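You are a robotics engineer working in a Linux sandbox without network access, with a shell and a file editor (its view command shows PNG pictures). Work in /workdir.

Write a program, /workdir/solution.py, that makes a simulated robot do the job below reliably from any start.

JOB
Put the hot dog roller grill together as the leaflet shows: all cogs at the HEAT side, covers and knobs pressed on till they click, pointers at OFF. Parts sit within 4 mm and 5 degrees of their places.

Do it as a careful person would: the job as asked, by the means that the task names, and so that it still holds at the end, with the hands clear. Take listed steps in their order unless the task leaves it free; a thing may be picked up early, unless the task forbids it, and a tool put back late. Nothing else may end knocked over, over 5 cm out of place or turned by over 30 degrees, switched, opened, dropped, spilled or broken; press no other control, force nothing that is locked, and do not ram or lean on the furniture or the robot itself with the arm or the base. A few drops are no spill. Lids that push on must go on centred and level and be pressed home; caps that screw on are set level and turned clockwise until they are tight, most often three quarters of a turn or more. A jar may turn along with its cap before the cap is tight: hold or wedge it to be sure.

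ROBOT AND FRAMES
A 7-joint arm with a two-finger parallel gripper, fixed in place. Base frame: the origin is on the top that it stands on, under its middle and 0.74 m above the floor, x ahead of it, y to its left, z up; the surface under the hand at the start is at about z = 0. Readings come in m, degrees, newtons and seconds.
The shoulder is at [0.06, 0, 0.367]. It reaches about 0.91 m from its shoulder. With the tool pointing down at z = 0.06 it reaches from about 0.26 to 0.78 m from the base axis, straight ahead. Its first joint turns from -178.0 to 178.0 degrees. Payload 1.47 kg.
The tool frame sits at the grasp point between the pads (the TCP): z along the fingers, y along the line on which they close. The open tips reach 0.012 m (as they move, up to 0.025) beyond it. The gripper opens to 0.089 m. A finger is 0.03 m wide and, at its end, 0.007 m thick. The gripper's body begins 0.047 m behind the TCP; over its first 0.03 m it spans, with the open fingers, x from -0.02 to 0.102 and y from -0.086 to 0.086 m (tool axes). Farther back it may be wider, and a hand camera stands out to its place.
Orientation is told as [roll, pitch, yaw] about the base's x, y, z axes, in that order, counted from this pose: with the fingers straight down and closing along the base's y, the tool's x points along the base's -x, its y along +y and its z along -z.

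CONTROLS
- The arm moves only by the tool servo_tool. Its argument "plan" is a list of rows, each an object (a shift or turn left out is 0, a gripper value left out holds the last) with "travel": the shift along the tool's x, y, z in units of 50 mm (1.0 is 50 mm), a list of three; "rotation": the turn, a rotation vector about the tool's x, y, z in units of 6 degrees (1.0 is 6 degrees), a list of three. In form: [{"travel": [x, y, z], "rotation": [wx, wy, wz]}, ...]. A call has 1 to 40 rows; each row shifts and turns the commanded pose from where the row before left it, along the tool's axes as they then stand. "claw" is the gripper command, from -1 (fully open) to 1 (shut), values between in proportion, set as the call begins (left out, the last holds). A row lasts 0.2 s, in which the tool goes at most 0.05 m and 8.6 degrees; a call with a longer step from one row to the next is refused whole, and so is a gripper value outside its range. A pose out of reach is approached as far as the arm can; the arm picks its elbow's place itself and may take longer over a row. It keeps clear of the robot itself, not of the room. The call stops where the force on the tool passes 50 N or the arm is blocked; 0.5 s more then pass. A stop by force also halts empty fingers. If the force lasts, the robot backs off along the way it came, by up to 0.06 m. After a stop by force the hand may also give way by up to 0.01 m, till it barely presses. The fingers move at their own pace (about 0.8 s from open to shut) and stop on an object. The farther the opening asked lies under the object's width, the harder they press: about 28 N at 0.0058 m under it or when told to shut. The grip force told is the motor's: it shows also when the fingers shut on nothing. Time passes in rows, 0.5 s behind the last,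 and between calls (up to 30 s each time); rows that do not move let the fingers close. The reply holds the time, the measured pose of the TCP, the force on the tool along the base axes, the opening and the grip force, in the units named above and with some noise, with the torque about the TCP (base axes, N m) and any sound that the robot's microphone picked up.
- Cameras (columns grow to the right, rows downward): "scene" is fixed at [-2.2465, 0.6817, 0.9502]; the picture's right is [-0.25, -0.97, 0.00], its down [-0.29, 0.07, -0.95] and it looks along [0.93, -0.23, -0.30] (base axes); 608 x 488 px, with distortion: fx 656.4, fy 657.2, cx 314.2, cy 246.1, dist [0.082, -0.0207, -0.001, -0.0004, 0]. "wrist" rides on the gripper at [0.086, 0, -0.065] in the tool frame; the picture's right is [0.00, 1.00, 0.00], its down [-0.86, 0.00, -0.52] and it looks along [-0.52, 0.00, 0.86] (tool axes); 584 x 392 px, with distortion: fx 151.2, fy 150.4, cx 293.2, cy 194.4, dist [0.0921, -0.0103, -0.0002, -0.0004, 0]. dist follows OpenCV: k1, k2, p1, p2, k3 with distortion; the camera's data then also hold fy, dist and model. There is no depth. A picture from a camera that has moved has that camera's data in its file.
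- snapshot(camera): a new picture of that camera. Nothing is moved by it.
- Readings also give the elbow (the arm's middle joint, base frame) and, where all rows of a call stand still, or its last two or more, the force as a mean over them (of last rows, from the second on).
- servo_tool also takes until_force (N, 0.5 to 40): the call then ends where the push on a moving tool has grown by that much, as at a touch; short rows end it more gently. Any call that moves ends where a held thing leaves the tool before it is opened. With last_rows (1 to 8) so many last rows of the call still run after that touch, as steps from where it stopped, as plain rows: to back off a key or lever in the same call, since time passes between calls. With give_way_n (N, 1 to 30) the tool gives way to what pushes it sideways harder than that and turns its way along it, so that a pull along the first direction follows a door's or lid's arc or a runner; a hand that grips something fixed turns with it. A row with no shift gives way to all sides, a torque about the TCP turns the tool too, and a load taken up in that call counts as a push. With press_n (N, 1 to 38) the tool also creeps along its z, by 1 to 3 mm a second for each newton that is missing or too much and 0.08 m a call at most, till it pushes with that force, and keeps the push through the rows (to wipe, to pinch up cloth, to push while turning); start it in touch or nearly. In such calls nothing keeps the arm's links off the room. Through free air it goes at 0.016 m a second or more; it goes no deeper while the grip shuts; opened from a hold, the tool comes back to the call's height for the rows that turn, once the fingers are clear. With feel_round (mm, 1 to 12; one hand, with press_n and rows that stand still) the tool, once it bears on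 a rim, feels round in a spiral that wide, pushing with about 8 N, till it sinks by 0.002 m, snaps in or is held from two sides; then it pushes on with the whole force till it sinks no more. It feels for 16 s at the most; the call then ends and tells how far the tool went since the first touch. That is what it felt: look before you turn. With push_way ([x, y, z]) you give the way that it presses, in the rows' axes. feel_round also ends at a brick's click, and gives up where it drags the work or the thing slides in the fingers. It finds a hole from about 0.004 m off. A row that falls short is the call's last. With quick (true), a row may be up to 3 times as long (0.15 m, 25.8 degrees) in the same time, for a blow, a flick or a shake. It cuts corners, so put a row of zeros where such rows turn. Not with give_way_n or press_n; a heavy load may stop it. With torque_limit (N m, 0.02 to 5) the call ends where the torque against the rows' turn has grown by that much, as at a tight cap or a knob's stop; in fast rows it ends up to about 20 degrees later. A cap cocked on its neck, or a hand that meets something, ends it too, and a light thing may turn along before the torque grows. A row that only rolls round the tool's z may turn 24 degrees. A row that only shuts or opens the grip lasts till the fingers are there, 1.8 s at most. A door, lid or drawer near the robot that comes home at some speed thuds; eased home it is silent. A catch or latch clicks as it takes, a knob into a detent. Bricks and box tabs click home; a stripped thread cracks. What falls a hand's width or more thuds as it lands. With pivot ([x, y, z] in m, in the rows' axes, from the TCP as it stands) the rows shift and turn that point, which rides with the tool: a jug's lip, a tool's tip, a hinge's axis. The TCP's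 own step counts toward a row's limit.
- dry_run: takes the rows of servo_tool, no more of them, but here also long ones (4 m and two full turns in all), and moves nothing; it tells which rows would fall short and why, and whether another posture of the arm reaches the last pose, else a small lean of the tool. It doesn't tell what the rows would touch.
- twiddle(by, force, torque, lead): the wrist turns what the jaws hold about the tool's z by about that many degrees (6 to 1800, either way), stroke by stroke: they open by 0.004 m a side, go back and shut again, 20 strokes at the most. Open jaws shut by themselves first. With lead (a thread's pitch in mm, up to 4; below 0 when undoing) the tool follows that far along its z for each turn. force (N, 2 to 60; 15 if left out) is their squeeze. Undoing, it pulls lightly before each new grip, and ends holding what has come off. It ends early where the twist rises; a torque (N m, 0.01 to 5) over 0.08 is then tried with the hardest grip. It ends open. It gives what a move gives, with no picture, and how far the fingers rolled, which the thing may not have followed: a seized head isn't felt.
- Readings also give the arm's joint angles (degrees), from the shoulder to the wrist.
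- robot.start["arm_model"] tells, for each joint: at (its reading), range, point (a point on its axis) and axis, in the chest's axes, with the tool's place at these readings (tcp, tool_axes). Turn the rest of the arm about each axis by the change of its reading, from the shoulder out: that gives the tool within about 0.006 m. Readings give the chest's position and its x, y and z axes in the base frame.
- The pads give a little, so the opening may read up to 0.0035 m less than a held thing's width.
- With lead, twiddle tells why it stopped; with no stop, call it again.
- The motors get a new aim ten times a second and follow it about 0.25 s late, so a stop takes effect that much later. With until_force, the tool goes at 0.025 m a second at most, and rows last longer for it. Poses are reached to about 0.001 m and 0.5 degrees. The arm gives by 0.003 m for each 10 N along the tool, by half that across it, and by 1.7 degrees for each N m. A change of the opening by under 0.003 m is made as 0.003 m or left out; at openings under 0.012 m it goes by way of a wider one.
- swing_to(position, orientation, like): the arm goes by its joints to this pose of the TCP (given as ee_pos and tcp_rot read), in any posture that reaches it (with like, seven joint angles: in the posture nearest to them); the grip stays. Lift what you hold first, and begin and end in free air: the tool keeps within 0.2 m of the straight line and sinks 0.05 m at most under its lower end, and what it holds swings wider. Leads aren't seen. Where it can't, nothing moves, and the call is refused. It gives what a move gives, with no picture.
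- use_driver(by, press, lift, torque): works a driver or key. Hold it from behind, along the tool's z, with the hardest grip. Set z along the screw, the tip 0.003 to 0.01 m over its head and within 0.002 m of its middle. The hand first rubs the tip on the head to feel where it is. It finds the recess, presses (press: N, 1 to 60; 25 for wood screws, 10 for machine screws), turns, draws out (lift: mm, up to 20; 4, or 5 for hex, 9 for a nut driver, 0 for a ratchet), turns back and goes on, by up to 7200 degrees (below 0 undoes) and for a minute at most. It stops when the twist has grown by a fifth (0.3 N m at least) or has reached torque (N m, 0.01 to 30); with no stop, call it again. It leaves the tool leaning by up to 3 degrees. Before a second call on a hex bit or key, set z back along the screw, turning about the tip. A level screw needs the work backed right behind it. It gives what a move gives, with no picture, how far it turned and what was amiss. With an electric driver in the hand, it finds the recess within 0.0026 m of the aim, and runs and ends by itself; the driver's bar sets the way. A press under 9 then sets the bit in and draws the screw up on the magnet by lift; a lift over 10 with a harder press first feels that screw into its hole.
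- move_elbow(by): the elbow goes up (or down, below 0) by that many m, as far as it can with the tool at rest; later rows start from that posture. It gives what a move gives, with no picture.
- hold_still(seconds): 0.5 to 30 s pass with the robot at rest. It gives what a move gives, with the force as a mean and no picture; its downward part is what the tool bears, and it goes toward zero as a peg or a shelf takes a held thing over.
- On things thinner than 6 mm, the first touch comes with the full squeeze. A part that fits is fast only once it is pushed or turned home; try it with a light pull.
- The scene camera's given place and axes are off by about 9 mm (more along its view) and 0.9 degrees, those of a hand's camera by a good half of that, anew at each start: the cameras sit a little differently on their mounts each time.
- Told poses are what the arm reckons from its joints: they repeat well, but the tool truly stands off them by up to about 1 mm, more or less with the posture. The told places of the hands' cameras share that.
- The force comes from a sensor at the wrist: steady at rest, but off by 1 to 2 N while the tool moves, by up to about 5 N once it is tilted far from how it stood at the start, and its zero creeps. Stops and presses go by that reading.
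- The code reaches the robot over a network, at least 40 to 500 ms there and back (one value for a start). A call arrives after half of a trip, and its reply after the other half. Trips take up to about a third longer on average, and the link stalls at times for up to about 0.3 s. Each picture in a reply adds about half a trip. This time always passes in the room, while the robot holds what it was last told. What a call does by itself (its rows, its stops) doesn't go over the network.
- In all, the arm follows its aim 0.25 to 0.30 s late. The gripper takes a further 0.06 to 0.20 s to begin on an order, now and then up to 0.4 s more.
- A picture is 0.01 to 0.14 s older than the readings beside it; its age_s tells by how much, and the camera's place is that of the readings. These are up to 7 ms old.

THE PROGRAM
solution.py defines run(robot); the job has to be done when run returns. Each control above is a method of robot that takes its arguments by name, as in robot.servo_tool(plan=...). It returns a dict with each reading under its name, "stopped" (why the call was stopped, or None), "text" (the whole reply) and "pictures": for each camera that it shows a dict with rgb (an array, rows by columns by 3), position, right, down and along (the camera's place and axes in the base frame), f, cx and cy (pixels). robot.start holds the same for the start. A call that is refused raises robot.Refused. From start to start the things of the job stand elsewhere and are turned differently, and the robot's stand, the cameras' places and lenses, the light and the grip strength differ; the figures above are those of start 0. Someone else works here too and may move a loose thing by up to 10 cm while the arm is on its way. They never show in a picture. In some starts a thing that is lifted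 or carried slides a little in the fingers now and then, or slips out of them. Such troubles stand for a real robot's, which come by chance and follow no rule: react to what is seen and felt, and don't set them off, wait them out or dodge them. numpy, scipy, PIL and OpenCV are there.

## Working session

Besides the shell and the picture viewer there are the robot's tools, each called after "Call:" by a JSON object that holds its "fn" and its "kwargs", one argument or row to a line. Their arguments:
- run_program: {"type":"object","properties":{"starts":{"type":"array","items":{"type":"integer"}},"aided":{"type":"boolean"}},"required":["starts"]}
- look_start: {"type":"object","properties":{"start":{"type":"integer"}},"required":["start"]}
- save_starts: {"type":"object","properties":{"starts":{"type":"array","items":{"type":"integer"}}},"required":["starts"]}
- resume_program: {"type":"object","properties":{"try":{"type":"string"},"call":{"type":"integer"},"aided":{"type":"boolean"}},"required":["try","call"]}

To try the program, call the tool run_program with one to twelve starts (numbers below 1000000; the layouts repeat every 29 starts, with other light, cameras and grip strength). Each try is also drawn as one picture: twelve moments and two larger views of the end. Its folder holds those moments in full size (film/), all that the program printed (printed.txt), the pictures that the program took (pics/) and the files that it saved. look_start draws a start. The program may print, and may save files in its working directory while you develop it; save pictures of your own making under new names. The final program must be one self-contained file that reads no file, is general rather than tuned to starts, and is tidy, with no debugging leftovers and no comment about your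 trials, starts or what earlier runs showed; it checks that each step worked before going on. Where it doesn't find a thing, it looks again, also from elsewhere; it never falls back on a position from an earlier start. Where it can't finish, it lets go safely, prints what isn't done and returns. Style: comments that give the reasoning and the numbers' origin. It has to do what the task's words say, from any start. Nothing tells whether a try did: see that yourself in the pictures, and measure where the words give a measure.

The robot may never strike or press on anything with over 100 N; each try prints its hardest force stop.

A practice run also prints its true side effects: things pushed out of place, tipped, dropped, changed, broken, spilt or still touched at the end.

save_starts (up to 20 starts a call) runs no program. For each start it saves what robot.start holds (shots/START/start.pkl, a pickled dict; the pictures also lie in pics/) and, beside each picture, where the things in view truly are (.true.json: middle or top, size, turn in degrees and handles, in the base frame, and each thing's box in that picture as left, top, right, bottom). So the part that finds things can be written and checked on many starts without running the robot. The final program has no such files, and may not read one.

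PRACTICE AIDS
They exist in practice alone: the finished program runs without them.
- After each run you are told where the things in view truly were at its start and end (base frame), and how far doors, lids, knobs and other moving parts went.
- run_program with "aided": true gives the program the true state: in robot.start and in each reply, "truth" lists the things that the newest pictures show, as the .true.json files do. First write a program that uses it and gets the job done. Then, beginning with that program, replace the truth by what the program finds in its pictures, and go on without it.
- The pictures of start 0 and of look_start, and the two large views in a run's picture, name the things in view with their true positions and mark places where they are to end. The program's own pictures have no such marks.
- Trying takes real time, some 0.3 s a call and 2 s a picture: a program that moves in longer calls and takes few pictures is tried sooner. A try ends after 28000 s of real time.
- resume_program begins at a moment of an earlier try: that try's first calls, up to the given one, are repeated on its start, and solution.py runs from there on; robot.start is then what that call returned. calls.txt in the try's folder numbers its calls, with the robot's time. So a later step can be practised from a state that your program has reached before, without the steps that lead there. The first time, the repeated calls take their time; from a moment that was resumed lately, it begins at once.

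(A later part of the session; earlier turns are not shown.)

```bash
cd /workdir && cat src/c_models.py
```

```text
# ---------------------------------------------------------------- the grill
# Its frame: on the table under its middle, x toward SPEED, y toward the rear.
# All sizes (mm) were measured in calibrated pictures from the wrist camera.

GRILL_WALLS = [box((s * 105, s * 134), (-73, 133), (0, 99)) for s in (-1, 1)]
GRILL_BODY = box((-135, 135), (-134, 134), (0, 50))
# The walls with their steel bearing blocks, and the pins for the covers.
GRILL_SOLIDS = ([GRILL_BODY] + [box((s * 102, s * 135), (-74, 134), (0, 100)) for s in (-1, 1)]
                + [box((x - 4, x + 4), (y - 4, y + 4), (100, 109))
                   for x in (-120, 120) for y in (-62, 122)])


def grill_edges(to_camera):
    """Borders of the red paint, which lies to the left of each edge."""
    x, y, _ = inv(to_camera)[:3, 3] / MM
    edges = [[(-100, -77, 50.4), (100, -77, 50.4)],         # the cream panel
             [(126, -130.9, 50.4), (-126, -130.9, 50.4)]]
    if y < 125:                                             # the floor's rear edge
        edges.append([(100, 133.2, 48.7), (-100, 133.2, 48.7)])
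    for s in (-1, 1):
        side = [[(128, -80, 50.4), (128, -128, 50.4)]]      # the panel's end
        # steel beside red on the wall's top, between the slots
        side += [[(120.3, k + 9, 100.2), (120.3, k - 9, 100.2)] for k in (-24, 12, 48, 84)]
        if s * x < 125:                                     # outer edges, as outlines only
            side += [[(134.3, -130, 48.7), (134.3, -80, 48.7)],
                     [(134.6, -70, 100.2), (134.6, 130, 100.2)]]
        edges += list((np.array(side) * [s, 1, 1])[:, ::s])
    return [('green', np.array(edges, float) * MM, 3 * MM, GRILL_WALLS)]


# ---------------------------------------------------------------- the parts
# A part's frame has its origin in the middle of its underside (a roller's on its
# axis) and x along its length (a knob's along its pointer, a roller's away from its cog).

DOWN = np.diag([-1.0, 1.0, -1.0, 1.0])      # the tool at orientation [0, 0, 0]
TIP = 0.025         # the tips' reach beyond the TCP at openings of up to 40 mm


def pinch(x, y, z, pitch):
    """The tool with its tips at a point (mm), closing along y, its camera toward -x.
    A pitch (degrees) above 0 raises the camera."""
    return frame(x * MM, y * MM, z * MM) @ tilt(about_y=pitch) @ frame(z=TIP) @ DOWN


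def corner_drop(pitch):
    """How much lower (mm) a pitch brings the corner of a 30 mm wide finger."""
    return 15 * abs(np.sin(np.radians(pitch)))


def along_x(radius, x0, x1):
    """Corners of a cylinder (mm) round the x axis."""
    return np.vstack([ring(radius, x, n=24) for x in (x0, x1)])[:, [2, 0, 1]]


class Part:
    """What all kinds of parts share. Each kind gives:
    size        its footprint (m), and bulk, a box round it;
    rest        the height of its origin on the maps, and heights, where it may truly lie;
    top         the height over its origin at which fingertips can press on it;
    width       what the fingers hold; opening and release, how far they open to take it and
                to let it go;
    hover       how far over its place it is sure to be free, and seated, how far down it must
                get to have found its pins, slots or guides;
    grasps()    (tool pose in its frame, cost);
    likenesses  turns after which it looks the same;
    edges(M)    its model for fit(); likely is the least share of good edges that it shows;
    ranges      where search() looks for it, and slips and slide, how it can move in the fingers.
    """
    rest, heights = 0.0, (0.0,)
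    black, clicks, sag = False, False, 0.0
    anchor, freedom = (0, 0, 0.009), (5, 5, 5, 10, 5, 5)
    likely = 0.7
    ranges = {0: (10, 2), 1: (8, 2), 5: (3, 1.5)}
    likenesses = [np.eye(4)]

    def middle(self, pose):
        return apply(pose, self.bulk.mean(0))

    def layer(self, ground):
        return ground.solid * (ground.dark if self.black else 1 - ground.red)

    def lie(self, x, y, floor, turn):
        """Its pose on a floor, turned so, with its middle over x, y."""
        pose = frame(x, y) @ turn @ frame(*-self.bulk.mean(0))
        return raised(pose, floor - apply(pose, self.body)[:, 2].min())

    def foot(self, pose):
        """The point under its middle that is as high as its lowest one."""
        return *self.middle(pose)[:2], apply(pose, self.body)[:, 2].min()

    def span(self, grasp):
        return self.width

    def guesses(self, pose, views, screens):
        """Full poses for a footprint that was found on a map."""
        return [pose]

    @property
    def models(self):
        """Its edges as seen before the table, and those for other backgrounds if they differ."""
        return [self.edges]

    def plausible(self, pose, views, screens):
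        return True

    def refine(self, pose, views, screens):
        return pose

    def in_hand(self, view, pose, screens):
        """Its pose in the fingers, in which it can slide but not move across."""
        pose = search([view], self.edges, pose, self.slips, screens, view.tool)[0]
        return fit([view], self.edges, pose, self.slide, screens=screens, axes=view.tool)

    def as_fitted(self, view, pose, screens):
        """Where it is after it was let go at a pose on the grill; None if that can't be seen."""
        return pose


class Pan(Part):
    name = 'drip pan'
    size, bulk = (0.16, 0.16), box((-80, 80), (-80, 80), (0, 18))
    yaws = np.arange(0, 90, 5)
    width, opening, release = 0.003, 0.024, 0.014
    hover, seated, top = 0.03, 0.009, 0.001
    slips, slide = {}, (1, 0, 0, 0, 0, 0)
    sag, likely = 0.02, 0.6
    likenesses = [frame(yaw=a) for a in (0, 90, 180, 270)]
    # The outside of the wall mirrors its surroundings, so the rim makes the outline.
    rim = np.vstack([ring(9, 18, 71 * sx, 71 * sy, n=16)[4 * k + np.arange(5) - 16]
                     for k, (sx, sy) in enumerate([(1, 1), (-1, 1), (-1, -1), (1, -1)])])

    body = corners(bulk)
    coarse = {0: (60, 4), 1: (60, 4), 5: (20, 4)}
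    fine = {0: (6, 3), 1: (6, 3), 2: (15, 5), 3: (12, 4), 4: (12, 4)}

    def edges(self, to_camera):
        return [('tint', loop(self.rim), 3 * MM, [])]

    def seeds(self, spot, views, screens):
        leans = [(0, 0), (20, 0), (-20, 0), (0, 20), (0, -20)]
        return [spot @ frame(yaw=yaw) @ tilt(*lean) for yaw in (0, 45) for lean in leans]

    def in_hand(self, view, pose, screens):
        # Its far side sags, and comes level again when it is set down.
        far = [(view.tool, box((-200, 200), (s * 70, s * 200), (-30, 80))) for s in (-1, 1)]
        return super().in_hand(view, pose, screens + far)

    def as_fitted(self, view, pose, screens):
        # Before the dark paint its outline reads a pixel too large, which the height takes up.
        found, share = locate(self, [view], pose, screens, height=2)
        return at_height(found, pose[2, 3]) if share > 0.6 else None

    def grasps(self):
        # By the middle of a wall, with the tips just higher than the 4 mm guides.
        return [(frame(0, 0.0785, 0, spin) @ pinch(0, 0, 5.5 + corner_drop(pitch), pitch), 0)
                for spin in (0, 180) for pitch in (0, -12, 12)]


class Roller(Part):
    name = 'roller'
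    size, bulk = (0.2, 0.023), box((-119, 119), (-13, 13), (-13, 13))
    yaws = np.arange(0, 180, 4)
    rest, heights = 0.019, (0.0135, 0.024)      # on the table, in the cradle
    likely = 0.4
    ranges = {0: (22.5, 2.5), 1: (8, 2), 5: (4, 2)}
    anchor, freedom = (-0.0955, 0, 0), (5, 5, 5, 0, 5, 5)
    coarse = {1: (4, 4), 2: (8, 4), 4: (12, 3), 5: (10, 2)}
    fine = {0: (9, 3), 1: (4, 2), 2: (9, 3), 4: (4, 2), 5: (2, 1)}
    width, opening, release = 0.023, 0.036, 0.028
    hover, seated, top = 0.034, 0.008, 0.0115
    likenesses = [tilt(about_x=a) for a in range(-35, 36, 5)]
    # The barrel's radius is 11.5 mm and the axles' 4, but their flanks mirror the table.
    barrel, cog = along_x(10, -90, 99), along_x(15.3, -101, -90)
    axles = [along_x(3.2, 100, 117), along_x(3.2, -117, -101)]
    body = along_x(13.5, -100, 100)
    barrel_box, cog_box = box((-89, 99), (-9, 9), (-9, 9)), box((-103, -88), (-13, 13), (-13, 13))

    def edges(self, to_camera):
        groups = [('tint', outline(self.barrel, to_camera), 3 * MM, [self.cog_box]),
                  ('red', outline(self.cog, to_camera), 1.5 * MM, [self.barrel_box])]
        roots = [box((-103, 102), (-11, 11), (-11, 11))]
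        return groups + [('tint', outline(a, to_camera), 1.5 * MM, roots) for a in self.axles]

    def contour(self, to_camera):
        steel = [along_x(11.5, -90, 100), along_x(4, 100, 118), along_x(4, -118, -101)]
        roots = [box((-103, 102), (-11, 11), (-11, 11))]
        return [self.edges(to_camera)[1]] + [('any', outline(part, to_camera), 3 * MM, own)
                                             for part, own in zip(steel, ([self.cog_box], roots, roots))]

    @property
    def models(self):
        return [self.edges, self.contour]

    def seeds(self, spot, views, screens):
        return [spot @ frame(z=-0.006, yaw=yaw) @ tilt(about_y=pitch) @ frame(0.0955)
                for yaw in range(0, 360, 20) for pitch in (-27, 0, 27)]

    def layer(self, ground):
        return super().layer(ground) * (1 - 0.5 * ground.dark)

    def guesses(self, pose, views, screens):
        return [pose, pose @ frame(yaw=180)]

    @staticmethod
    def crest(view, pose, xs, radius=11.5):
        """Points across the side that faces a camera, at places (mm) along the axis."""
        facing = np.radians(heading(apply(inv(pose), view.eye[:3, 3])[1:]) + np.arange(-45, 46, 5))
        return apply(pose, MM * np.array(
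            [[(x, radius * np.cos(a), radius * np.sin(a)) for a in facing] for x in xs]))

    def plausible(self, pose, views, screens):
        """The cog has about 0.4 of the barrel's brightness beside it, the plain end all of it."""
        right = []
        for xs in ((-96, -83), (94, 83)):
            crests = [(view, self.crest(view, pose, xs)) for view in views]
            light = [v.read('red', P).mean(1) for v, P in crests if v.sees(P, screens).all()]
            if light:
                right.append((np.divide(*np.sum(light, 0)) < 0.67) == (xs[0] < 0))
        return bool(right) and all(right)

    def as_fitted(self, view, pose, screens):
        return next((T for T in self.guesses(pose, [view], screens)
                     if self.plausible(T, [view], screens)), None)

    def in_hand(self, view, pose, screens):
        """Along the barrel the picture stays the same, up to its chamfer or the cog, one of
        which is under the camera. Unlike outlines, that needs no plain background."""
        outward = np.sign(apply(inv(pose), view.eye[:3, 3])[0])
        s = np.arange(-18, 14, 0.1)
        light = view.read('red', self.crest(view, pose, outward * (s + (99.6 if outward > 0 else 89.3))))
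        change = abs(gaussian_filter1d(light, 3, axis=0, order=1, mode='nearest')).mean(1)
        # There it changes by over 30 levels a millimetre, and before that by under 10.
        peaks = (change > 1.6) & (change >= np.roll(change, -1))
        if not peaks.any():
            raise Trouble('it does not sit in the fingers as it should')
        return pose @ frame(outward * s[peaks.argmax()] * MM), 1.0

    def grasps(self):
        # Off the middle, which brings the near end under the camera.
        return [(frame(yaw=spin) @ pinch(-off, 0, -depth, pitch), 7 - depth + (off - 16) / 6)
                for spin in (0, 180) for pitch in (0, -10, 12, 24) for depth in (7, 4) for off in (16, 28)]


class Cover(Part):
    name = 'bearing cover'
    size, bulk = (0.208, 0.03), box((-104, 104), (-15, 15), (0, 16))
    yaws = np.arange(0, 180, 4)
    black = clicks = True
    width, opening, release = 0.03, 0.044, 0.04
    hover, seated, top = 0.018, 0.007, 0.016
    slips, slide = {0: (8, 1), 2: (4, 2), 4: (6, 1)}, (2, 0.3, 2, 0, 1.5, 0.3)
    likenesses = [np.eye(4), frame(yaw=180)]
    coarse = {1: (9, 3), 2: (14, 7), 4: (30, 5), 5: (10, 2.5)}
    fine = {0: (100, 5), 1: (3, 3), 2: (6, 6), 3: (45, 15), 4: (4, 4), 5: (2, 2)}
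    holes = np.vstack([loop(ring(4.4, 16, x, n=16)) for x in (-92, 92)])

    body = corners(bulk)

    def edges(self, to_camera):
        facing = inv(to_camera)[2, 3] > 0.04
        return ([('red', outline(self.body, to_camera), 3 * MM, [])]
                + [('red', self.holes, 3 * MM, [])] * int(facing))

    def span(self, grasp):
        return self.width if abs(grasp[1, 1]) > 0.7 else self.top

    def guesses(self, pose, views, screens):
        """After a fall it may lie on its edge."""
        along = frame(yaw=heading(pose[:, 0]))
        other = along @ tilt(about_x=90 * upright(pose))
        return [pose, self.lie(*self.foot(pose), other)]

    def seeds(self, spot, views, screens):
        return [spot @ frame(yaw=yaw) @ tilt(about_x=roll) @ frame(z=-0.008)
                for yaw in range(0, 180, 20) for roll in (0, 90)]

    def grasps(self):
        # The tips stay 5 mm over its underside, clear of the cogs.
        return [(pinch(-14, 0, 5 + corner_drop(pitch), pitch), 0) for pitch in (0, -10, 10, 20)]


class Knob(Part):
    name = 'control knob'
    size, bulk = (0.028, 0.028), box((-16, 16), (-16, 16), (0, 20))
    yaws = np.array([0])
    ranges = {0: (8, 2), 1: (8, 2)}
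    coarse = {0: (8, 2), 1: (8, 2), 2: (16, 4)}
    fine = {2: (4, 2), 3: (20, 10), 4: (20, 10)}
    black = clicks = True
    width, opening, release = 0.03, 0.044, 0.04
    hover, seated, top = 0.05, 0.007, 0.02
    body = np.vstack([ring(15.5, 0), ring(13.7, 20)])
    # The pointer is lighter than what is round it, so its edges run clockwise.
    bar = filled(box((0.3, 12.7), (-1.3, 1.3), (20.4, 20.4)), 0.6 * MM)[::2]
    pointer = loop(np.array([(0, 1.6, 20), (13, 1.6, 20), (13, -1.6, 20), (0, -1.6, 20)]) * MM)

    def shape(self, to_camera):
        return [('red', outline(self.body, to_camera), 2 * MM, [])]

    def edges(self, to_camera):
        facing = inv(to_camera)[2, 3] > 0.04
        return self.shape(to_camera) + [('red', self.pointer, 2 * MM, [])] * int(facing)

    def guesses(self, pose, views, screens):
        """Upright, with the pointer along the lightest ray on the top. After a fall it may
        stand on its head, or lie on its side, where its taper adds 5 degrees."""
        foot = self.foot(pose)
        pose = search(views, self.shape, self.lie(*foot, np.eye(4)), {0: (10, 1.5), 1: (10, 1.5)}, screens)[0]
        pose = fit(views, self.shape, pose, (2, 2, 0, 0, 0, 0), screens=screens)[0]
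        rays = apply(pose, [ring(r, 20, n=120) for r in (5, 7, 9, 11)])
        light = sum(v.read('red', rays).mean(0) for v in views if v.sees(rays, screens).all())
        yield pose @ frame(yaw=3 * np.argmax(light))
        yield self.lie(*foot, tilt(about_y=180))
        for yaw in range(0, 360, 30):
            yield self.lie(*foot, frame(yaw=yaw) @ tilt(about_y=95))

    def seeds(self, spot, views, screens):
        pose = search(views, self.shape, raised(spot, -0.01), self.coarse, screens)[0]
        return [locate(self, views, pose, screens, 5)[0]]

    def pointing(self, view, pose):
        """How many degrees the pointer is turned from a pose, and the share of the top's
        contrast that this explains. Blur skews the short bar in a slanted view, so a
        blurred bar is fitted to the pixels."""
        mask = np.zeros(view.rgb.shape[:2], np.uint8)
        cv2.fillConvexPoly(mask, view.pixels(apply(pose, ring(11.5, 20))).round().astype(np.int32), 1)
        at, light = np.argwhere(mask)[:, ::-1], view.channels['red'][mask > 0]

        def misfit(p):
            x, y, yaw, blur = p
            uv = view.pixels(apply(pose @ frame(x * MM, y * MM, 0, yaw), self.bar))
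            bar = np.exp(-((at[:, None] - uv) ** 2).sum(-1) / (2 * blur ** 2)).sum(1)
            A = np.c_[bar, np.ones(len(at)), at - at.mean(0)]
            return A @ np.linalg.lstsq(A, light, rcond=None)[0] - light

        best = least_squares(misfit, [0, 0, 0, 1.0], x_scale=[1, 1, 5, 0.3])
        return best.x[2], 1 - best.fun.var() / light.var()

    def turns(self, pose, views, screens):
        """The pointer's turn from a pose in each view that shows it well."""
        top = apply(pose, ring(13, 20.5))
        fits = [self.pointing(v, pose) for v in views if v.sees(top, screens).all()]
        return [turn for turn, explained in fits if explained > 0.83]

    def plausible(self, pose, views, screens):
        return not upright(pose) or bool(self.turns(pose, views, screens))

    def refine(self, pose, views, screens):
        turns = upright(pose) and self.turns(pose, views, screens)
        return pose @ frame(yaw=np.mean(turns)) if turns else pose

    def in_hand(self, view, pose, screens):
        """It slides mainly by turning. From this side its pointer reads only to 3 degrees."""
        turned = self.refine(pose, [view], screens)
        return turned if apart(pose, turned)[1] > 3.5 else pose, 1.0

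    def as_fitted(self, view, pose, screens):
        found, share = locate(self, [view], pose, screens)
        print('    fitted', round(share, 2), np.round(self.turns(found, [view], screens), 1))  # DEV
        return self.refine(found, [view], screens) if upright(found) and share > 0.4 else None

    def layer(self, ground):
        """Dark patches that are no longer than a knob seen at a slant."""
        dark = ground.dark.astype(np.float32)
        n = int(0.07 / ground.cell)
        y, x = np.mgrid[-n:n + 1, -n:n + 1] / n
        lines = [(abs(x * np.sin(a) - y * np.cos(a)) < 0.6 / n) & (np.hypot(x, y) < 0.5)
                 for a in np.arange(12) * np.pi / 12]
        long = [cv2.morphologyEx(dark, cv2.MORPH_OPEN, k.astype(np.uint8)) for k in lines]
        return dark - np.max(long, 0)

    def grasps(self):
        return [(frame(yaw=spin) @ pinch(0, 0, max(z, 2.5 + corner_drop(pitch)), pitch), z / 4)
                for spin in range(0, 360, 5) for pitch in (0, -6, -12, -15, -17, -19, 10, 20, 30)
                for z in ((0, 11) if pitch < 0 else (0,))]


PAN, ROLLER, COVER, KNOB = Pan(), Roller(), Cover(), Knob()


def upright(pose):
    return pose[2, 2] > 0.75


def is_level(pose):
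    """Within 4 degrees."""
    return pose[2, 2] > 0.9975


def on_table(kind, pose):
    """Whether a part lies on the table or in the cradle in one of the ways that detect knows."""
    return kind.middle(pose)[2] < 0.026 and (kind is KNOB or abs(pose[2, 0]) < 0.02)


def locate(kind, views, pose, screens, height=0):
    """Settle a part that lies within a centimetre of a pose. Its height is taken as known
    within so many mm: views from one side can't tell it."""
    best = pose, 0.0
    ranges = {**kind.ranges, 2: (height, 5)}
    for guess in kind.guesses(pose, views, screens):
        level = frame(*kind.middle(guess), heading(guess[:, 0]))
        guess = search(views, kind.edges, guess, ranges, screens, level)[0]
        guess, share = fit(views, kind.edges, guess, (5, 5, height, 0, 0, 5), screens=screens, axes=level)
        # A fallen part shows no mark, so it counts for less.
        share -= 0 if upright(guess) else 0.1
        if share > best[1] and kind.plausible(guess, views, screens):
            best = guess, share
            if share > 0.75 and upright(guess):
                break
    return best


def solidity(kind, pose, ground):
    """How solid the middle of a part's footprint is on a map."""
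    core = filled(np.outer([-0.3, 0.3], [*kind.size, 0]), 0.005)
    return ground.read(np.where(ground.seen, ground.solid, 1), kind.middle(pose) + core @ pose[:3, :3].T).mean()


def showing(kind, views, pose, screens, least):
    """The views that show at least some share of a part, the nearest first."""
    marks = apply(pose, filled(kind.bulk, 0.02))
    return sorted((v for v in views if v.sees(marks, screens).mean() > least),
                  key=lambda v: np.linalg.norm(v.eye[:3, 3] - pose[:3, 3]))


def detect(kind, views, ground, screens):
    """Poses of the parts of a kind that lie on a map, with their shares of good edges."""
    found = []
    for x, y, yaw in ground.match(kind.layer(ground), *kind.size, kind.yaws, 12):
        pose = frame(x, y, kind.rest, yaw)
        near = showing(kind, views, pose, screens, 0.55)[:3]
        if near and solidity(kind, pose, ground) > 0.4:
            pose, share = locate(kind, near, pose, screens, 5 if kind.rest else 0)
            if kind.rest:
                pose = at_height(pose, min(kind.heights, key=lambda z: abs(z - pose[2, 3])))
            if share > kind.likely:
                found.append((pose, share))
    return sorted(found, key=lambda f: -f[1])


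def detect_tilted(kind, views, spots, screens):
    """Like detect, for a part that has fallen onto other things at one of some points."""
    found = []
    for model, spot in itertools.product(kind.models, spots):
        tries = [search(views, model, seed, kind.coarse, screens, frame(*spot, heading(seed[:, 0])))
                 for seed in kind.seeds(frame(*spot), views, screens)]
        for pose, _ in sorted(tries, key=lambda t: -t[1])[:3]:
            pose = search(views, model, pose, kind.fine, screens, pose @ frame(*kind.bulk.mean(0)))[0]
            level = frame(*kind.middle(pose), heading(pose[:, 0]))
            pose, share = fit(views, model, pose, kind.freedom, (4, 3, 2, 1.5), screens, level)
            if (len(showing(kind, views, pose, screens, 0.35)) > 1 and kind.middle(pose)[2] > 0.004
                    and kind.plausible(pose, views, screens)):
                found.append((pose, share))
    return sorted(found, key=lambda f: -f[1])
```

```bash
cd /workdir && cat src/d_arm.py src/e_room.py
```

```text
# ---------------------------------------------------------------- the arm

SHOULDER = np.array([0.06, 0.0, 0.367])
# From the arm's model: shoulder to elbow, elbow to joint 6, joint 6 to the tool's
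# axis, and from there to the TCP.
UPPER_ARM, FOREARM, CRANK, HAND = 0.2977, 0.3512, 0.076, 0.247
OPEN = 0.0888
STILL = {'travel': [0, 0, 0]}


def polar(T):
    """Distance (m) and bearing (degrees) of a pose from the shoulder's upright."""
    v = T[:2, 3] - SHOULDER[:2]
    return np.hypot(*v), heading(v)


def hand_pose(r, bearing, z, roll=0.0, lean=0.0, side=0.0):
    """Fingers down, leaning outward and to the left (degrees). At roll 0 the camera
    is on the outer side."""
    return (frame(*SHOULDER[:2], z, bearing) @ frame(r) @ tilt(side, -lean)
            @ frame(yaw=180 - roll) @ DOWN)


def stance(T):
    """The arguments of hand_pose for a pose."""
    r, bearing = polar(T)
    R = frame(yaw=-bearing) @ T
    x, y, z = R[:3, 2]
    lean, side = np.array([x, y]) * np.degrees(np.arccos(np.clip(-z, -1, 1))) / max(np.hypot(x, y), 1e-9)
    roll = -heading((tilt(-side, lean) @ R)[:, 0])
    return np.array([r, bearing, T[2, 3], roll, lean, side])


def moved(T, r, bearing, roll):
    """A pose brought to another place round the shoulder, with the tool's tilt as it is,
    so that a held part stays level."""
    return hand_pose(r, bearing, T[2, 3], roll) @ inv(hand_pose(*stance(T)[:4])) @ T


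def sweep(A, B, steps=(0.02, 3, 0.02, 10, 10)):
    """Poses from A to B round the shoulder, at most so far apart in distance, bearing,
    height, roll and tilt. The roll never passes the wrist's stop at 180 degrees."""
    a, b = (np.r_[stance(T)[:4], Rotation.from_matrix(
        (inv(hand_pose(*stance(T)[:4])) @ T)[:3, :3]).as_rotvec(degrees=True)] for T in (A, B))
    s = np.linspace(a, b, int(max(abs(b - a) / np.r_[steps, steps[4], steps[4]])) + 2)
    poses = np.tile(np.eye(4), (len(s), 1, 1))
    poses[:, :3, :3] = (Rotation.from_rotvec(np.outer(s[:, 1] + 180 - s[:, 3], [0, 0, 1]), degrees=True)
                        .as_matrix() @ DOWN[:3, :3] @ Rotation.from_rotvec(s[:, 4:], degrees=True).as_matrix())
    bearing = np.radians(s[:, 1])
    poses[:, :3, 3] = np.c_[SHOULDER[:2] + s[:, :1] * np.c_[np.cos(bearing), np.sin(bearing)], s[:, 2]]
    return poses


def wrist(T):
    """Distance from the shoulder's upright and height over the shoulder of joint 6."""
    x, y, z = T[:3, 3] - HAND * T[:3, 2] - SHOULDER
    lean = np.radians(stance(T)[4])
    return np.hypot(x, y) - CRANK * np.cos(lean), z - CRANK * np.sin(lean)


def posture(T, swivel=0):
    """Rough joint angles for a pose, with the elbow up, or swivelled to the left by some degrees.
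    The constants are the angles between the links and the joints' zeros, and how much the other
    joints make up for a swivel."""
    out, up = wrist(T)
    d = np.clip(np.hypot(out, up), 0.06, UPPER_ARM + FOREARM - 1e-6)
    upper = heading([up, out]) - np.degrees(np.arccos(
        (UPPER_ARM ** 2 + d ** 2 - FOREARM ** 2) / (2 * UPPER_ARM * d)))
    bend = np.degrees(np.arccos(
        (d ** 2 - UPPER_ARM ** 2 - FOREARM ** 2) / (2 * UPPER_ARM * FOREARM)))
    _, bearing, _, roll, lean, _ = stance(T)
    return np.array([bearing - 0.7 * swivel, upper - 10.2, swivel, bend + 22.9, 0.7 * swivel,
                     167.2 - lean - upper - bend, roll - 0.45 * swivel])


def is_folded(T):
    """Whether the elbow is within 5 degrees of its stop."""
    return posture(T)[3] > 176


def forearm(T):
    """Points along the middle of the links from the elbow to the hand."""
    bearing, upper = np.radians(posture(T)[:2] + [0, 10.2])
    elbow = SHOULDER + UPPER_ARM * np.array(
        [np.sin(upper) * np.cos(bearing), np.sin(upper) * np.sin(bearing), np.cos(upper)])
    return np.linspace(elbow, T[:3, 3] - HAND * T[:3, 2], 12)


class Arm:
    """The robot's controls in terms of 4 x 4 poses."""

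    def __init__(self, robot):
        self.robot, self.state = robot, robot.start
        self.aim = self.tool        # the commanded pose, from which servo rows count
        self.mount = np.eye(4)      # the error of the wrist camera's mount
        self.width = None           # of what the fingers hold
        self.clicked = False        # whether a snap was heard, and no pop since

    @property
    def tool(self):
        T = np.eye(4)
        T[:3, :3] = Rotation.from_euler('xyz', self.state['tcp_rot'], degrees=True).as_matrix()
        T[:3, 3] = self.state['ee_pos']
        return T @ DOWN

    @property
    def gap(self):
        return self.state['finger_gap']

    @property
    def down(self):
        """Straight down in the tool's axes."""
        return (-self.aim[2, :3]).tolist()

    def note(self, reply, aim):
        self.state, self.aim = reply, aim
        heard = reply.get('heard') or ''
        if 'snap' in heard or 'pop' in heard:
            self.clicked = heard.rfind('snap') > heard.rfind('pop')
        # Shut fingers that have lost their thing go on to an opening of 0.
        if self.width and self.gap < self.width / 2:
            self.width, self.aim = None, self.tool
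            raise Trouble('it slipped out of the fingers')

    def look(self):
        picture = self.robot.snapshot(camera='wrist')['pictures']['wrist']
        return View(picture, self.tool, self.gap, self.mount)

    def fingers(self, gap):
        self.width = None
        self.note(self.robot.servo_tool(plan=[STILL], claw=1 - 2 * gap / OPEN), self.aim)

    def servo(self, target, step=0.03, **options):
        """Go straight at about step m a row, and come to rest. Close to the shoulder the
        arm can only fold far enough with its elbow out to one side."""
        for _ in range(2):
            self.run_rows(target, step, options)
            if not any(key.startswith('out of reach') for key in self.state):
                return
            self.aim = self.tool
            if self.state['joint angles'][3] < 170:
                break
            self.note(self.robot.move_elbow(by=-0.08), self.aim)
        raise Trouble('the arm fell short')

    def run_rows(self, target, step, options):
        start, move = self.aim, inv(self.aim) @ target
        distance, angle = apart(start, target)
        n = int(np.clip(np.ceil(max(distance / step, angle / 7)), 1, 38))
        shift, turn = move[:3, 3], Rotation.from_matrix(move[:3, :3]).as_rotvec()
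        rows = [{'travel': (Rotation.from_rotvec(-k / n * turn).apply(shift) / n / 0.05).tolist(),
                 'rotation': (np.degrees(turn) / n / 6).tolist()} for k in range(n)]
        self.note(self.robot.servo_tool(plan=rows + [STILL] * 2, **options), target)
        stopped = self.state['stopped']
        # Giving way moves the commanded pose, and in free air the tool is where that is.
        astray = distance < 0.001 if stopped else apart(self.tool, target)[0] > 0.0015
        if 'give_way_n' in options or astray:
            self.aim = self.tool
        elif stopped:
            # The commanded pose stays on the line, as far along as the tool got.
            part = apply(inv(start), self.tool[:3, 3]) @ shift / distance ** 2
            self.aim = start @ nudge(part * np.r_[shift, turn])
        if stopped and not options:
            raise Trouble('the arm met something')

    def press(self, force):
        """Bear down for 2 s. The arm bends sideways as it pushes, so it gives way to the sides."""
        self.note(self.robot.servo_tool(plan=[STILL] * 10, press_n=force, push_way=self.down,
                                        give_way_n=3), self.aim)
        self.aim = self.tool

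    def swing(self, target, swivel=0):
        """Go by the joints. Servo moves let the elbow drift; low over the work it is
        brought back by only 15 degrees a time, so that the hand keeps its way."""
        like = posture(target, swivel)
        if min(target[2, 3], self.aim[2, 3]) < 0.28:
            drift = self.state['joint angles'] - posture(self.aim, swivel)
            like += drift * (1 - 15 / max(abs(drift[2]), 15))
        angles = Rotation.from_matrix((target @ DOWN)[:3, :3]).as_euler('xyz', degrees=True)
        self.note(self.robot.swing_to(position=target[:3, 3].tolist(), like=like.tolist(),
                                      orientation=angles.tolist()), target)
        if self.state['stopped']:
            self.aim = self.tool
            raise Trouble('the arm met something on its way')

    def glide(self, target):
        """Go round the shoulder through free air, in steps so short that a swing sags by
        under 1 cm, or half of that with a part. Swings can't fold the arm as tightly as
        the servo does, and that folds it furthest with the elbow out to the right."""
        steps = (0.08, 30, 0.13, 45, 15) if self.width else (0.13, 50, 0.13, 110, 25)
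        for pose in sweep(self.aim, target, steps)[1:]:
            try:
                if not is_folded(pose):
                    self.swing(pose)
                    continue
                for _ in range(4):
                    if self.state['joint angles'][2] > -35 and not is_folded(self.aim):
                        self.swing(self.aim, swivel=-50)
            except self.robot.Refused:
                pass
            self.servo(pose)

    def unfold(self):
        """Going straight up from close to the shoulder can jam the arm. A lean of 10 degrees
        takes the wrist 4 cm further out, and a rise of 2 cm keeps the camera at its height."""
        if is_folded(self.aim) and self.aim[2, 3] < 0.2:
            axes = frame(*self.aim[:3, 3], polar(self.aim)[1])
            self.servo(raised(axes @ tilt(about_y=10) @ inv(axes) @ self.aim, 0.02), 0.01)


# ---------------------------------------------------------------- the room

BASE = np.eye(4)
# The robot's stand has a plate under which parts can lie, a foot, and the arm's column.
STAND = [box((-135, 133), (-133, 213), (70, 100)), box((-90, 90), (-90, 90), (0, 70)),
         box((2, 118), (-58, 58), (100, 440))]
# The leaflet covers 420 x 193 mm of the table; its face is 303 mm long and leans back 29 degrees.
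LEAFLET_FOOT = (0.42, 0.193)
LEAFLET_FACE = frame(y=-0.0965) @ tilt(about_x=-29)
LEAFLET_BOX = box((-210, 210), (0, 150), (0, 303))


def spot_grill(views):
    """The middle of the largest patch of red within the arm's reach."""
    ground = Ground(views, table_hue(views), SHOULDER, 0.64, z=0.06, cell=0.008)
    red = cv2.blur(ground.red, (25, 25))
    return frame(*ground.points[np.unravel_index(red.argmax(), red.shape)][:2])


def settle_grill(view, pose):
    """The grill as one view shows it, and the fit's share. The two edges of a 30 mm wide wall
    can be taken for each other, and an uncalibrated camera is up to 15 mm off in height."""
    ranges = {0: (15, 3), 1: (30, 3), 2: (15, 5), 5: (2, 2)}
    poses = [search([view], grill_edges, pose @ frame(x), ranges)[0] for x in (-0.03, 0, 0.03)]
    return max((fit([view], grill_edges, T, (10, 10, 10, 0, 0, 3), (4, 3, 2, 1.5)) for T in poses), key=second)


def find_grill(view, seed, reach, yaws):
    """The same, within so many mm of a seed and 15 degrees of some turns of it."""
    ranges = {0: (reach, 5), 1: (reach, 5), 5: (15, 3)}
    poses = sorted((search([view], grill_edges, seed @ frame(yaw=yaw), ranges) for yaw in yaws), key=second)
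    return max((settle_grill(view, pose) for pose, _ in poses[-4:]), key=second)


def calibrate(close, others, grill):
    """Find the camera's mount and the grill's pose from views with the wrist at several rolls."""
    seen = [settle_grill(view, at_height(grill, 0))[0] for view in close]
    # A shift of the camera moves the grill's image by as much, in the camera's axes.
    A = np.vstack([np.c_[np.eye(3)[:, :2], -view.eye[:3, :3]] for view in close])
    x = np.linalg.lstsq(A, np.concatenate([T[:3, 3] for T in seen]), rcond=None)[0]
    close[0].mount[:] = close[0].mount @ frame(*x[2:])
    grill = frame(*x[:2], 0, heading(sum(T[:, 0] for T in seen)))
    return fit(close + others, grill_edges, grill, (5, 5, 0, 0, 0, 2), (4, 3, 2, 1.5), calibrate=True)


class Room:
    """What is known of the table and the things on it."""

    def __init__(self, views, grill):
        self.hue = table_hue(views)
        self.grill = grill
        self.loose = []         # (kind, pose) of the parts on the table
        self.placed = []        # (kind, pose on the grill) of the parts that are in
        self.failures = []      # tool poses that did not work
        self.mirages = []       # poses at which a close look or the fingers found no part
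        ground = self.ground = Ground(views, self.hue, (0.25, 0), 0.9)
        # The table is the rectangle round the large bare patches.
        bare = cv2.morphologyEx(ground.bare.astype(np.uint8), cv2.MORPH_OPEN, np.ones((7, 7)))
        patches = [p for p in cv2.findContours(bare, cv2.RETR_EXTERNAL, cv2.CHAIN_APPROX_NONE)[0]
                   if cv2.contourArea(p) * ground.cell ** 2 > 0.03]
        middle, size, yaw = cv2.minAreaRect(np.vstack(patches)[..., ::-1].copy())
        self.table = (frame(*ground.origin + np.multiply(middle, ground.cell), 0, yaw),
                      np.outer([-0.5, 0.5], [*np.multiply(size, ground.cell), 2]))
        # The leaflet is the one large gap in it besides the grill and the stand.
        known = np.min([distance(ground.points * [1, 1, 0] + [0, 0, z], T, b) for T, b, z in
                        [(grill, GRILL_BODY, 0.02), (BASE, STAND[0], 0.08)]], 0) < 0.01
        gap = ~ground.bare & ~known & (distance(ground.points, *self.table) < 0.03)
        ground.seen[:] = True
        x, y, yaw = ground.match(gap, *LEAFLET_FOOT, np.arange(0, 180, 2), 1)[0]
        foot = min((frame(x, y, 0, yaw + a) for a in (0, 180)),
                   key=lambda T: apply(inv(T), grill[:3, 3])[1])
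        self.leaflet = foot @ LEAFLET_FACE

    def screens(self):
        """What can hide a loose part."""
        return ([(self.grill, b) for b in GRILL_SOLIDS[:3]] + [(BASE, b) for b in STAND]
                + [(self.leaflet, LEAFLET_BOX)])

    def fitted(self):
        """The parts that are in, as (pose, box)."""
        return [(self.grill @ pose, kind.bulk) for kind, pose in self.placed]

    def lying(self, kind):
        return [pose for other, pose in self.loose if other is kind]

    def forget(self, pose):
        self.loose = [item for item in self.loose if item[1] is not pose]

    def obstacles(self):
        return (self.screens() + [(self.grill, b) for b in GRILL_SOLIDS[3:]] + self.fitted()
                + [(pose, kind.bulk) for kind, pose in self.loose])

    def heights(self):
        """A map of how high things may be, with 16 mm to spare round them. Anywhere a small
        part may have been put, and what isn't bare may be a roller's cog in the cradle.
        The leaflet and the arm's column are too high to pass over."""
        ground = self.ground
        heights = np.where(cv2.blur(1.0 * ground.bare, (3, 3)) > 0.5, 0.022, 0.04)
        for T, b in [(self.grill, b) for b in GRILL_SOLIDS] + self.fitted() + [(BASE, STAND[0])]:
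            points = apply(T, corners(b))
            outline_ = cv2.convexHull(((points[:, :2] - ground.origin) / ground.cell)[:, ::-1].round().astype(np.int32))
            heights = np.maximum(heights, cv2.fillConvexPoly(0 * heights, outline_, points[:, 2].max()))
        return cv2.dilate(heights, cv2.getStructuringElement(cv2.MORPH_ELLIPSE, (9, 9)))

    def is_taken(self, kind, pose):
        """Whether a part there would lie in something that is known already."""
        marks, margin = apply(pose, filled(kind.bulk, 0.01)), 0.004
        if not on_table(kind, pose):
            # It rests on something, so only its core has to be clear.
            marks, margin = (marks + kind.middle(pose)) / 2, 0
        return np.mean(np.min([distance(marks, *o) for o in self.obstacles()], 0) < margin) > 0.15

    def doubt(self, pose):
        return sum(0.3 for T in self.mirages if np.linalg.norm((T - pose)[:3, 3]) < 0.012)

    def stray(self, views, kind, goal, around):
        """The likeliest pose, with its share, of a part that was lost near a point and may
        lie on other things, or have fallen into its place."""
        screens = self.screens()
        if kind is PAN:
            spots = [(*around[:2], z) for z in (0.025, 0.05, 0.075)]
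        else:
            spots = black_spots(views, self.hue, around, screens, self.obstacles(), [(BASE, b) for b in STAND])
            spots = [spot for spot in spots if distance(spot, *self.table) < -0.01]
            spots.append(apply(self.grill @ goal, kind.anchor))
        found = detect_tilted(kind, views, spots, screens + self.fitted())
        print('    strays', [(_f(kind.middle(p), 0, 1000), round(float(sh), 2), int(self.is_taken(kind, p))) for p, sh in found[:5]])  # DEV
        return [(pose, share) for pose, share in found
                if share - self.doubt(pose) / 3 > max(kind.likely, 0.55) and not self.is_taken(kind, pose)][:1]

    def take_stock(self, views, wanted, middle=SHOULDER, reach=1.0, strays=()):
        """Bring the map up to date, and the loose parts within some reach of a point. wanted
        lists the kind of each part that isn't in yet; strays are of the first of these kinds."""
        screens = self.screens()
        low, high = (Ground(views, self.hue, (0.25, 0), 0.9, z, screens=screens) for z in (0.014, 0.022))
        self.ground.bare = np.where(low.seen, low.bare, self.ground.bare)
        known, self.loose = self.loose, []
        # Rollers come early: side by side they look like the pan, and their cogs like knobs.
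        for kind in (COVER, ROLLER, PAN, KNOB):
            ground = high if kind.rest else low
            for layer in (ground.solid, ground.dark):
                layer *= distance(ground.points, *self.table) < -0.015
            found = detect(kind, views, ground, screens) if kind in wanted else []
            found = [(T, share) for T, share in found if np.hypot(*(T[:3, 3] - middle)[:2]) < reach]
            for p, sh in found: print('    stock', kind.name, p[:3, 3].round(3), round(heading(p[:, 0])), round(sh, 2))  # DEV
            # A freer fit flatters a stray. What these views missed stays on the list unless bare
            # table shows in its place.
            found += [(T, share - 0.1) for T, share in strays if kind is wanted[0]]
            found += [(T, 0.48) for other, T in known if other is kind and solidity(kind, T, ground) > 0.3]
            for pose, _ in sorted(found, key=lambda f: self.doubt(f[0]) - f[1]):
                if len(self.lying(kind)) < wanted.count(kind) and not self.is_taken(kind, pose):
                    self.loose.append((kind, pose))
```

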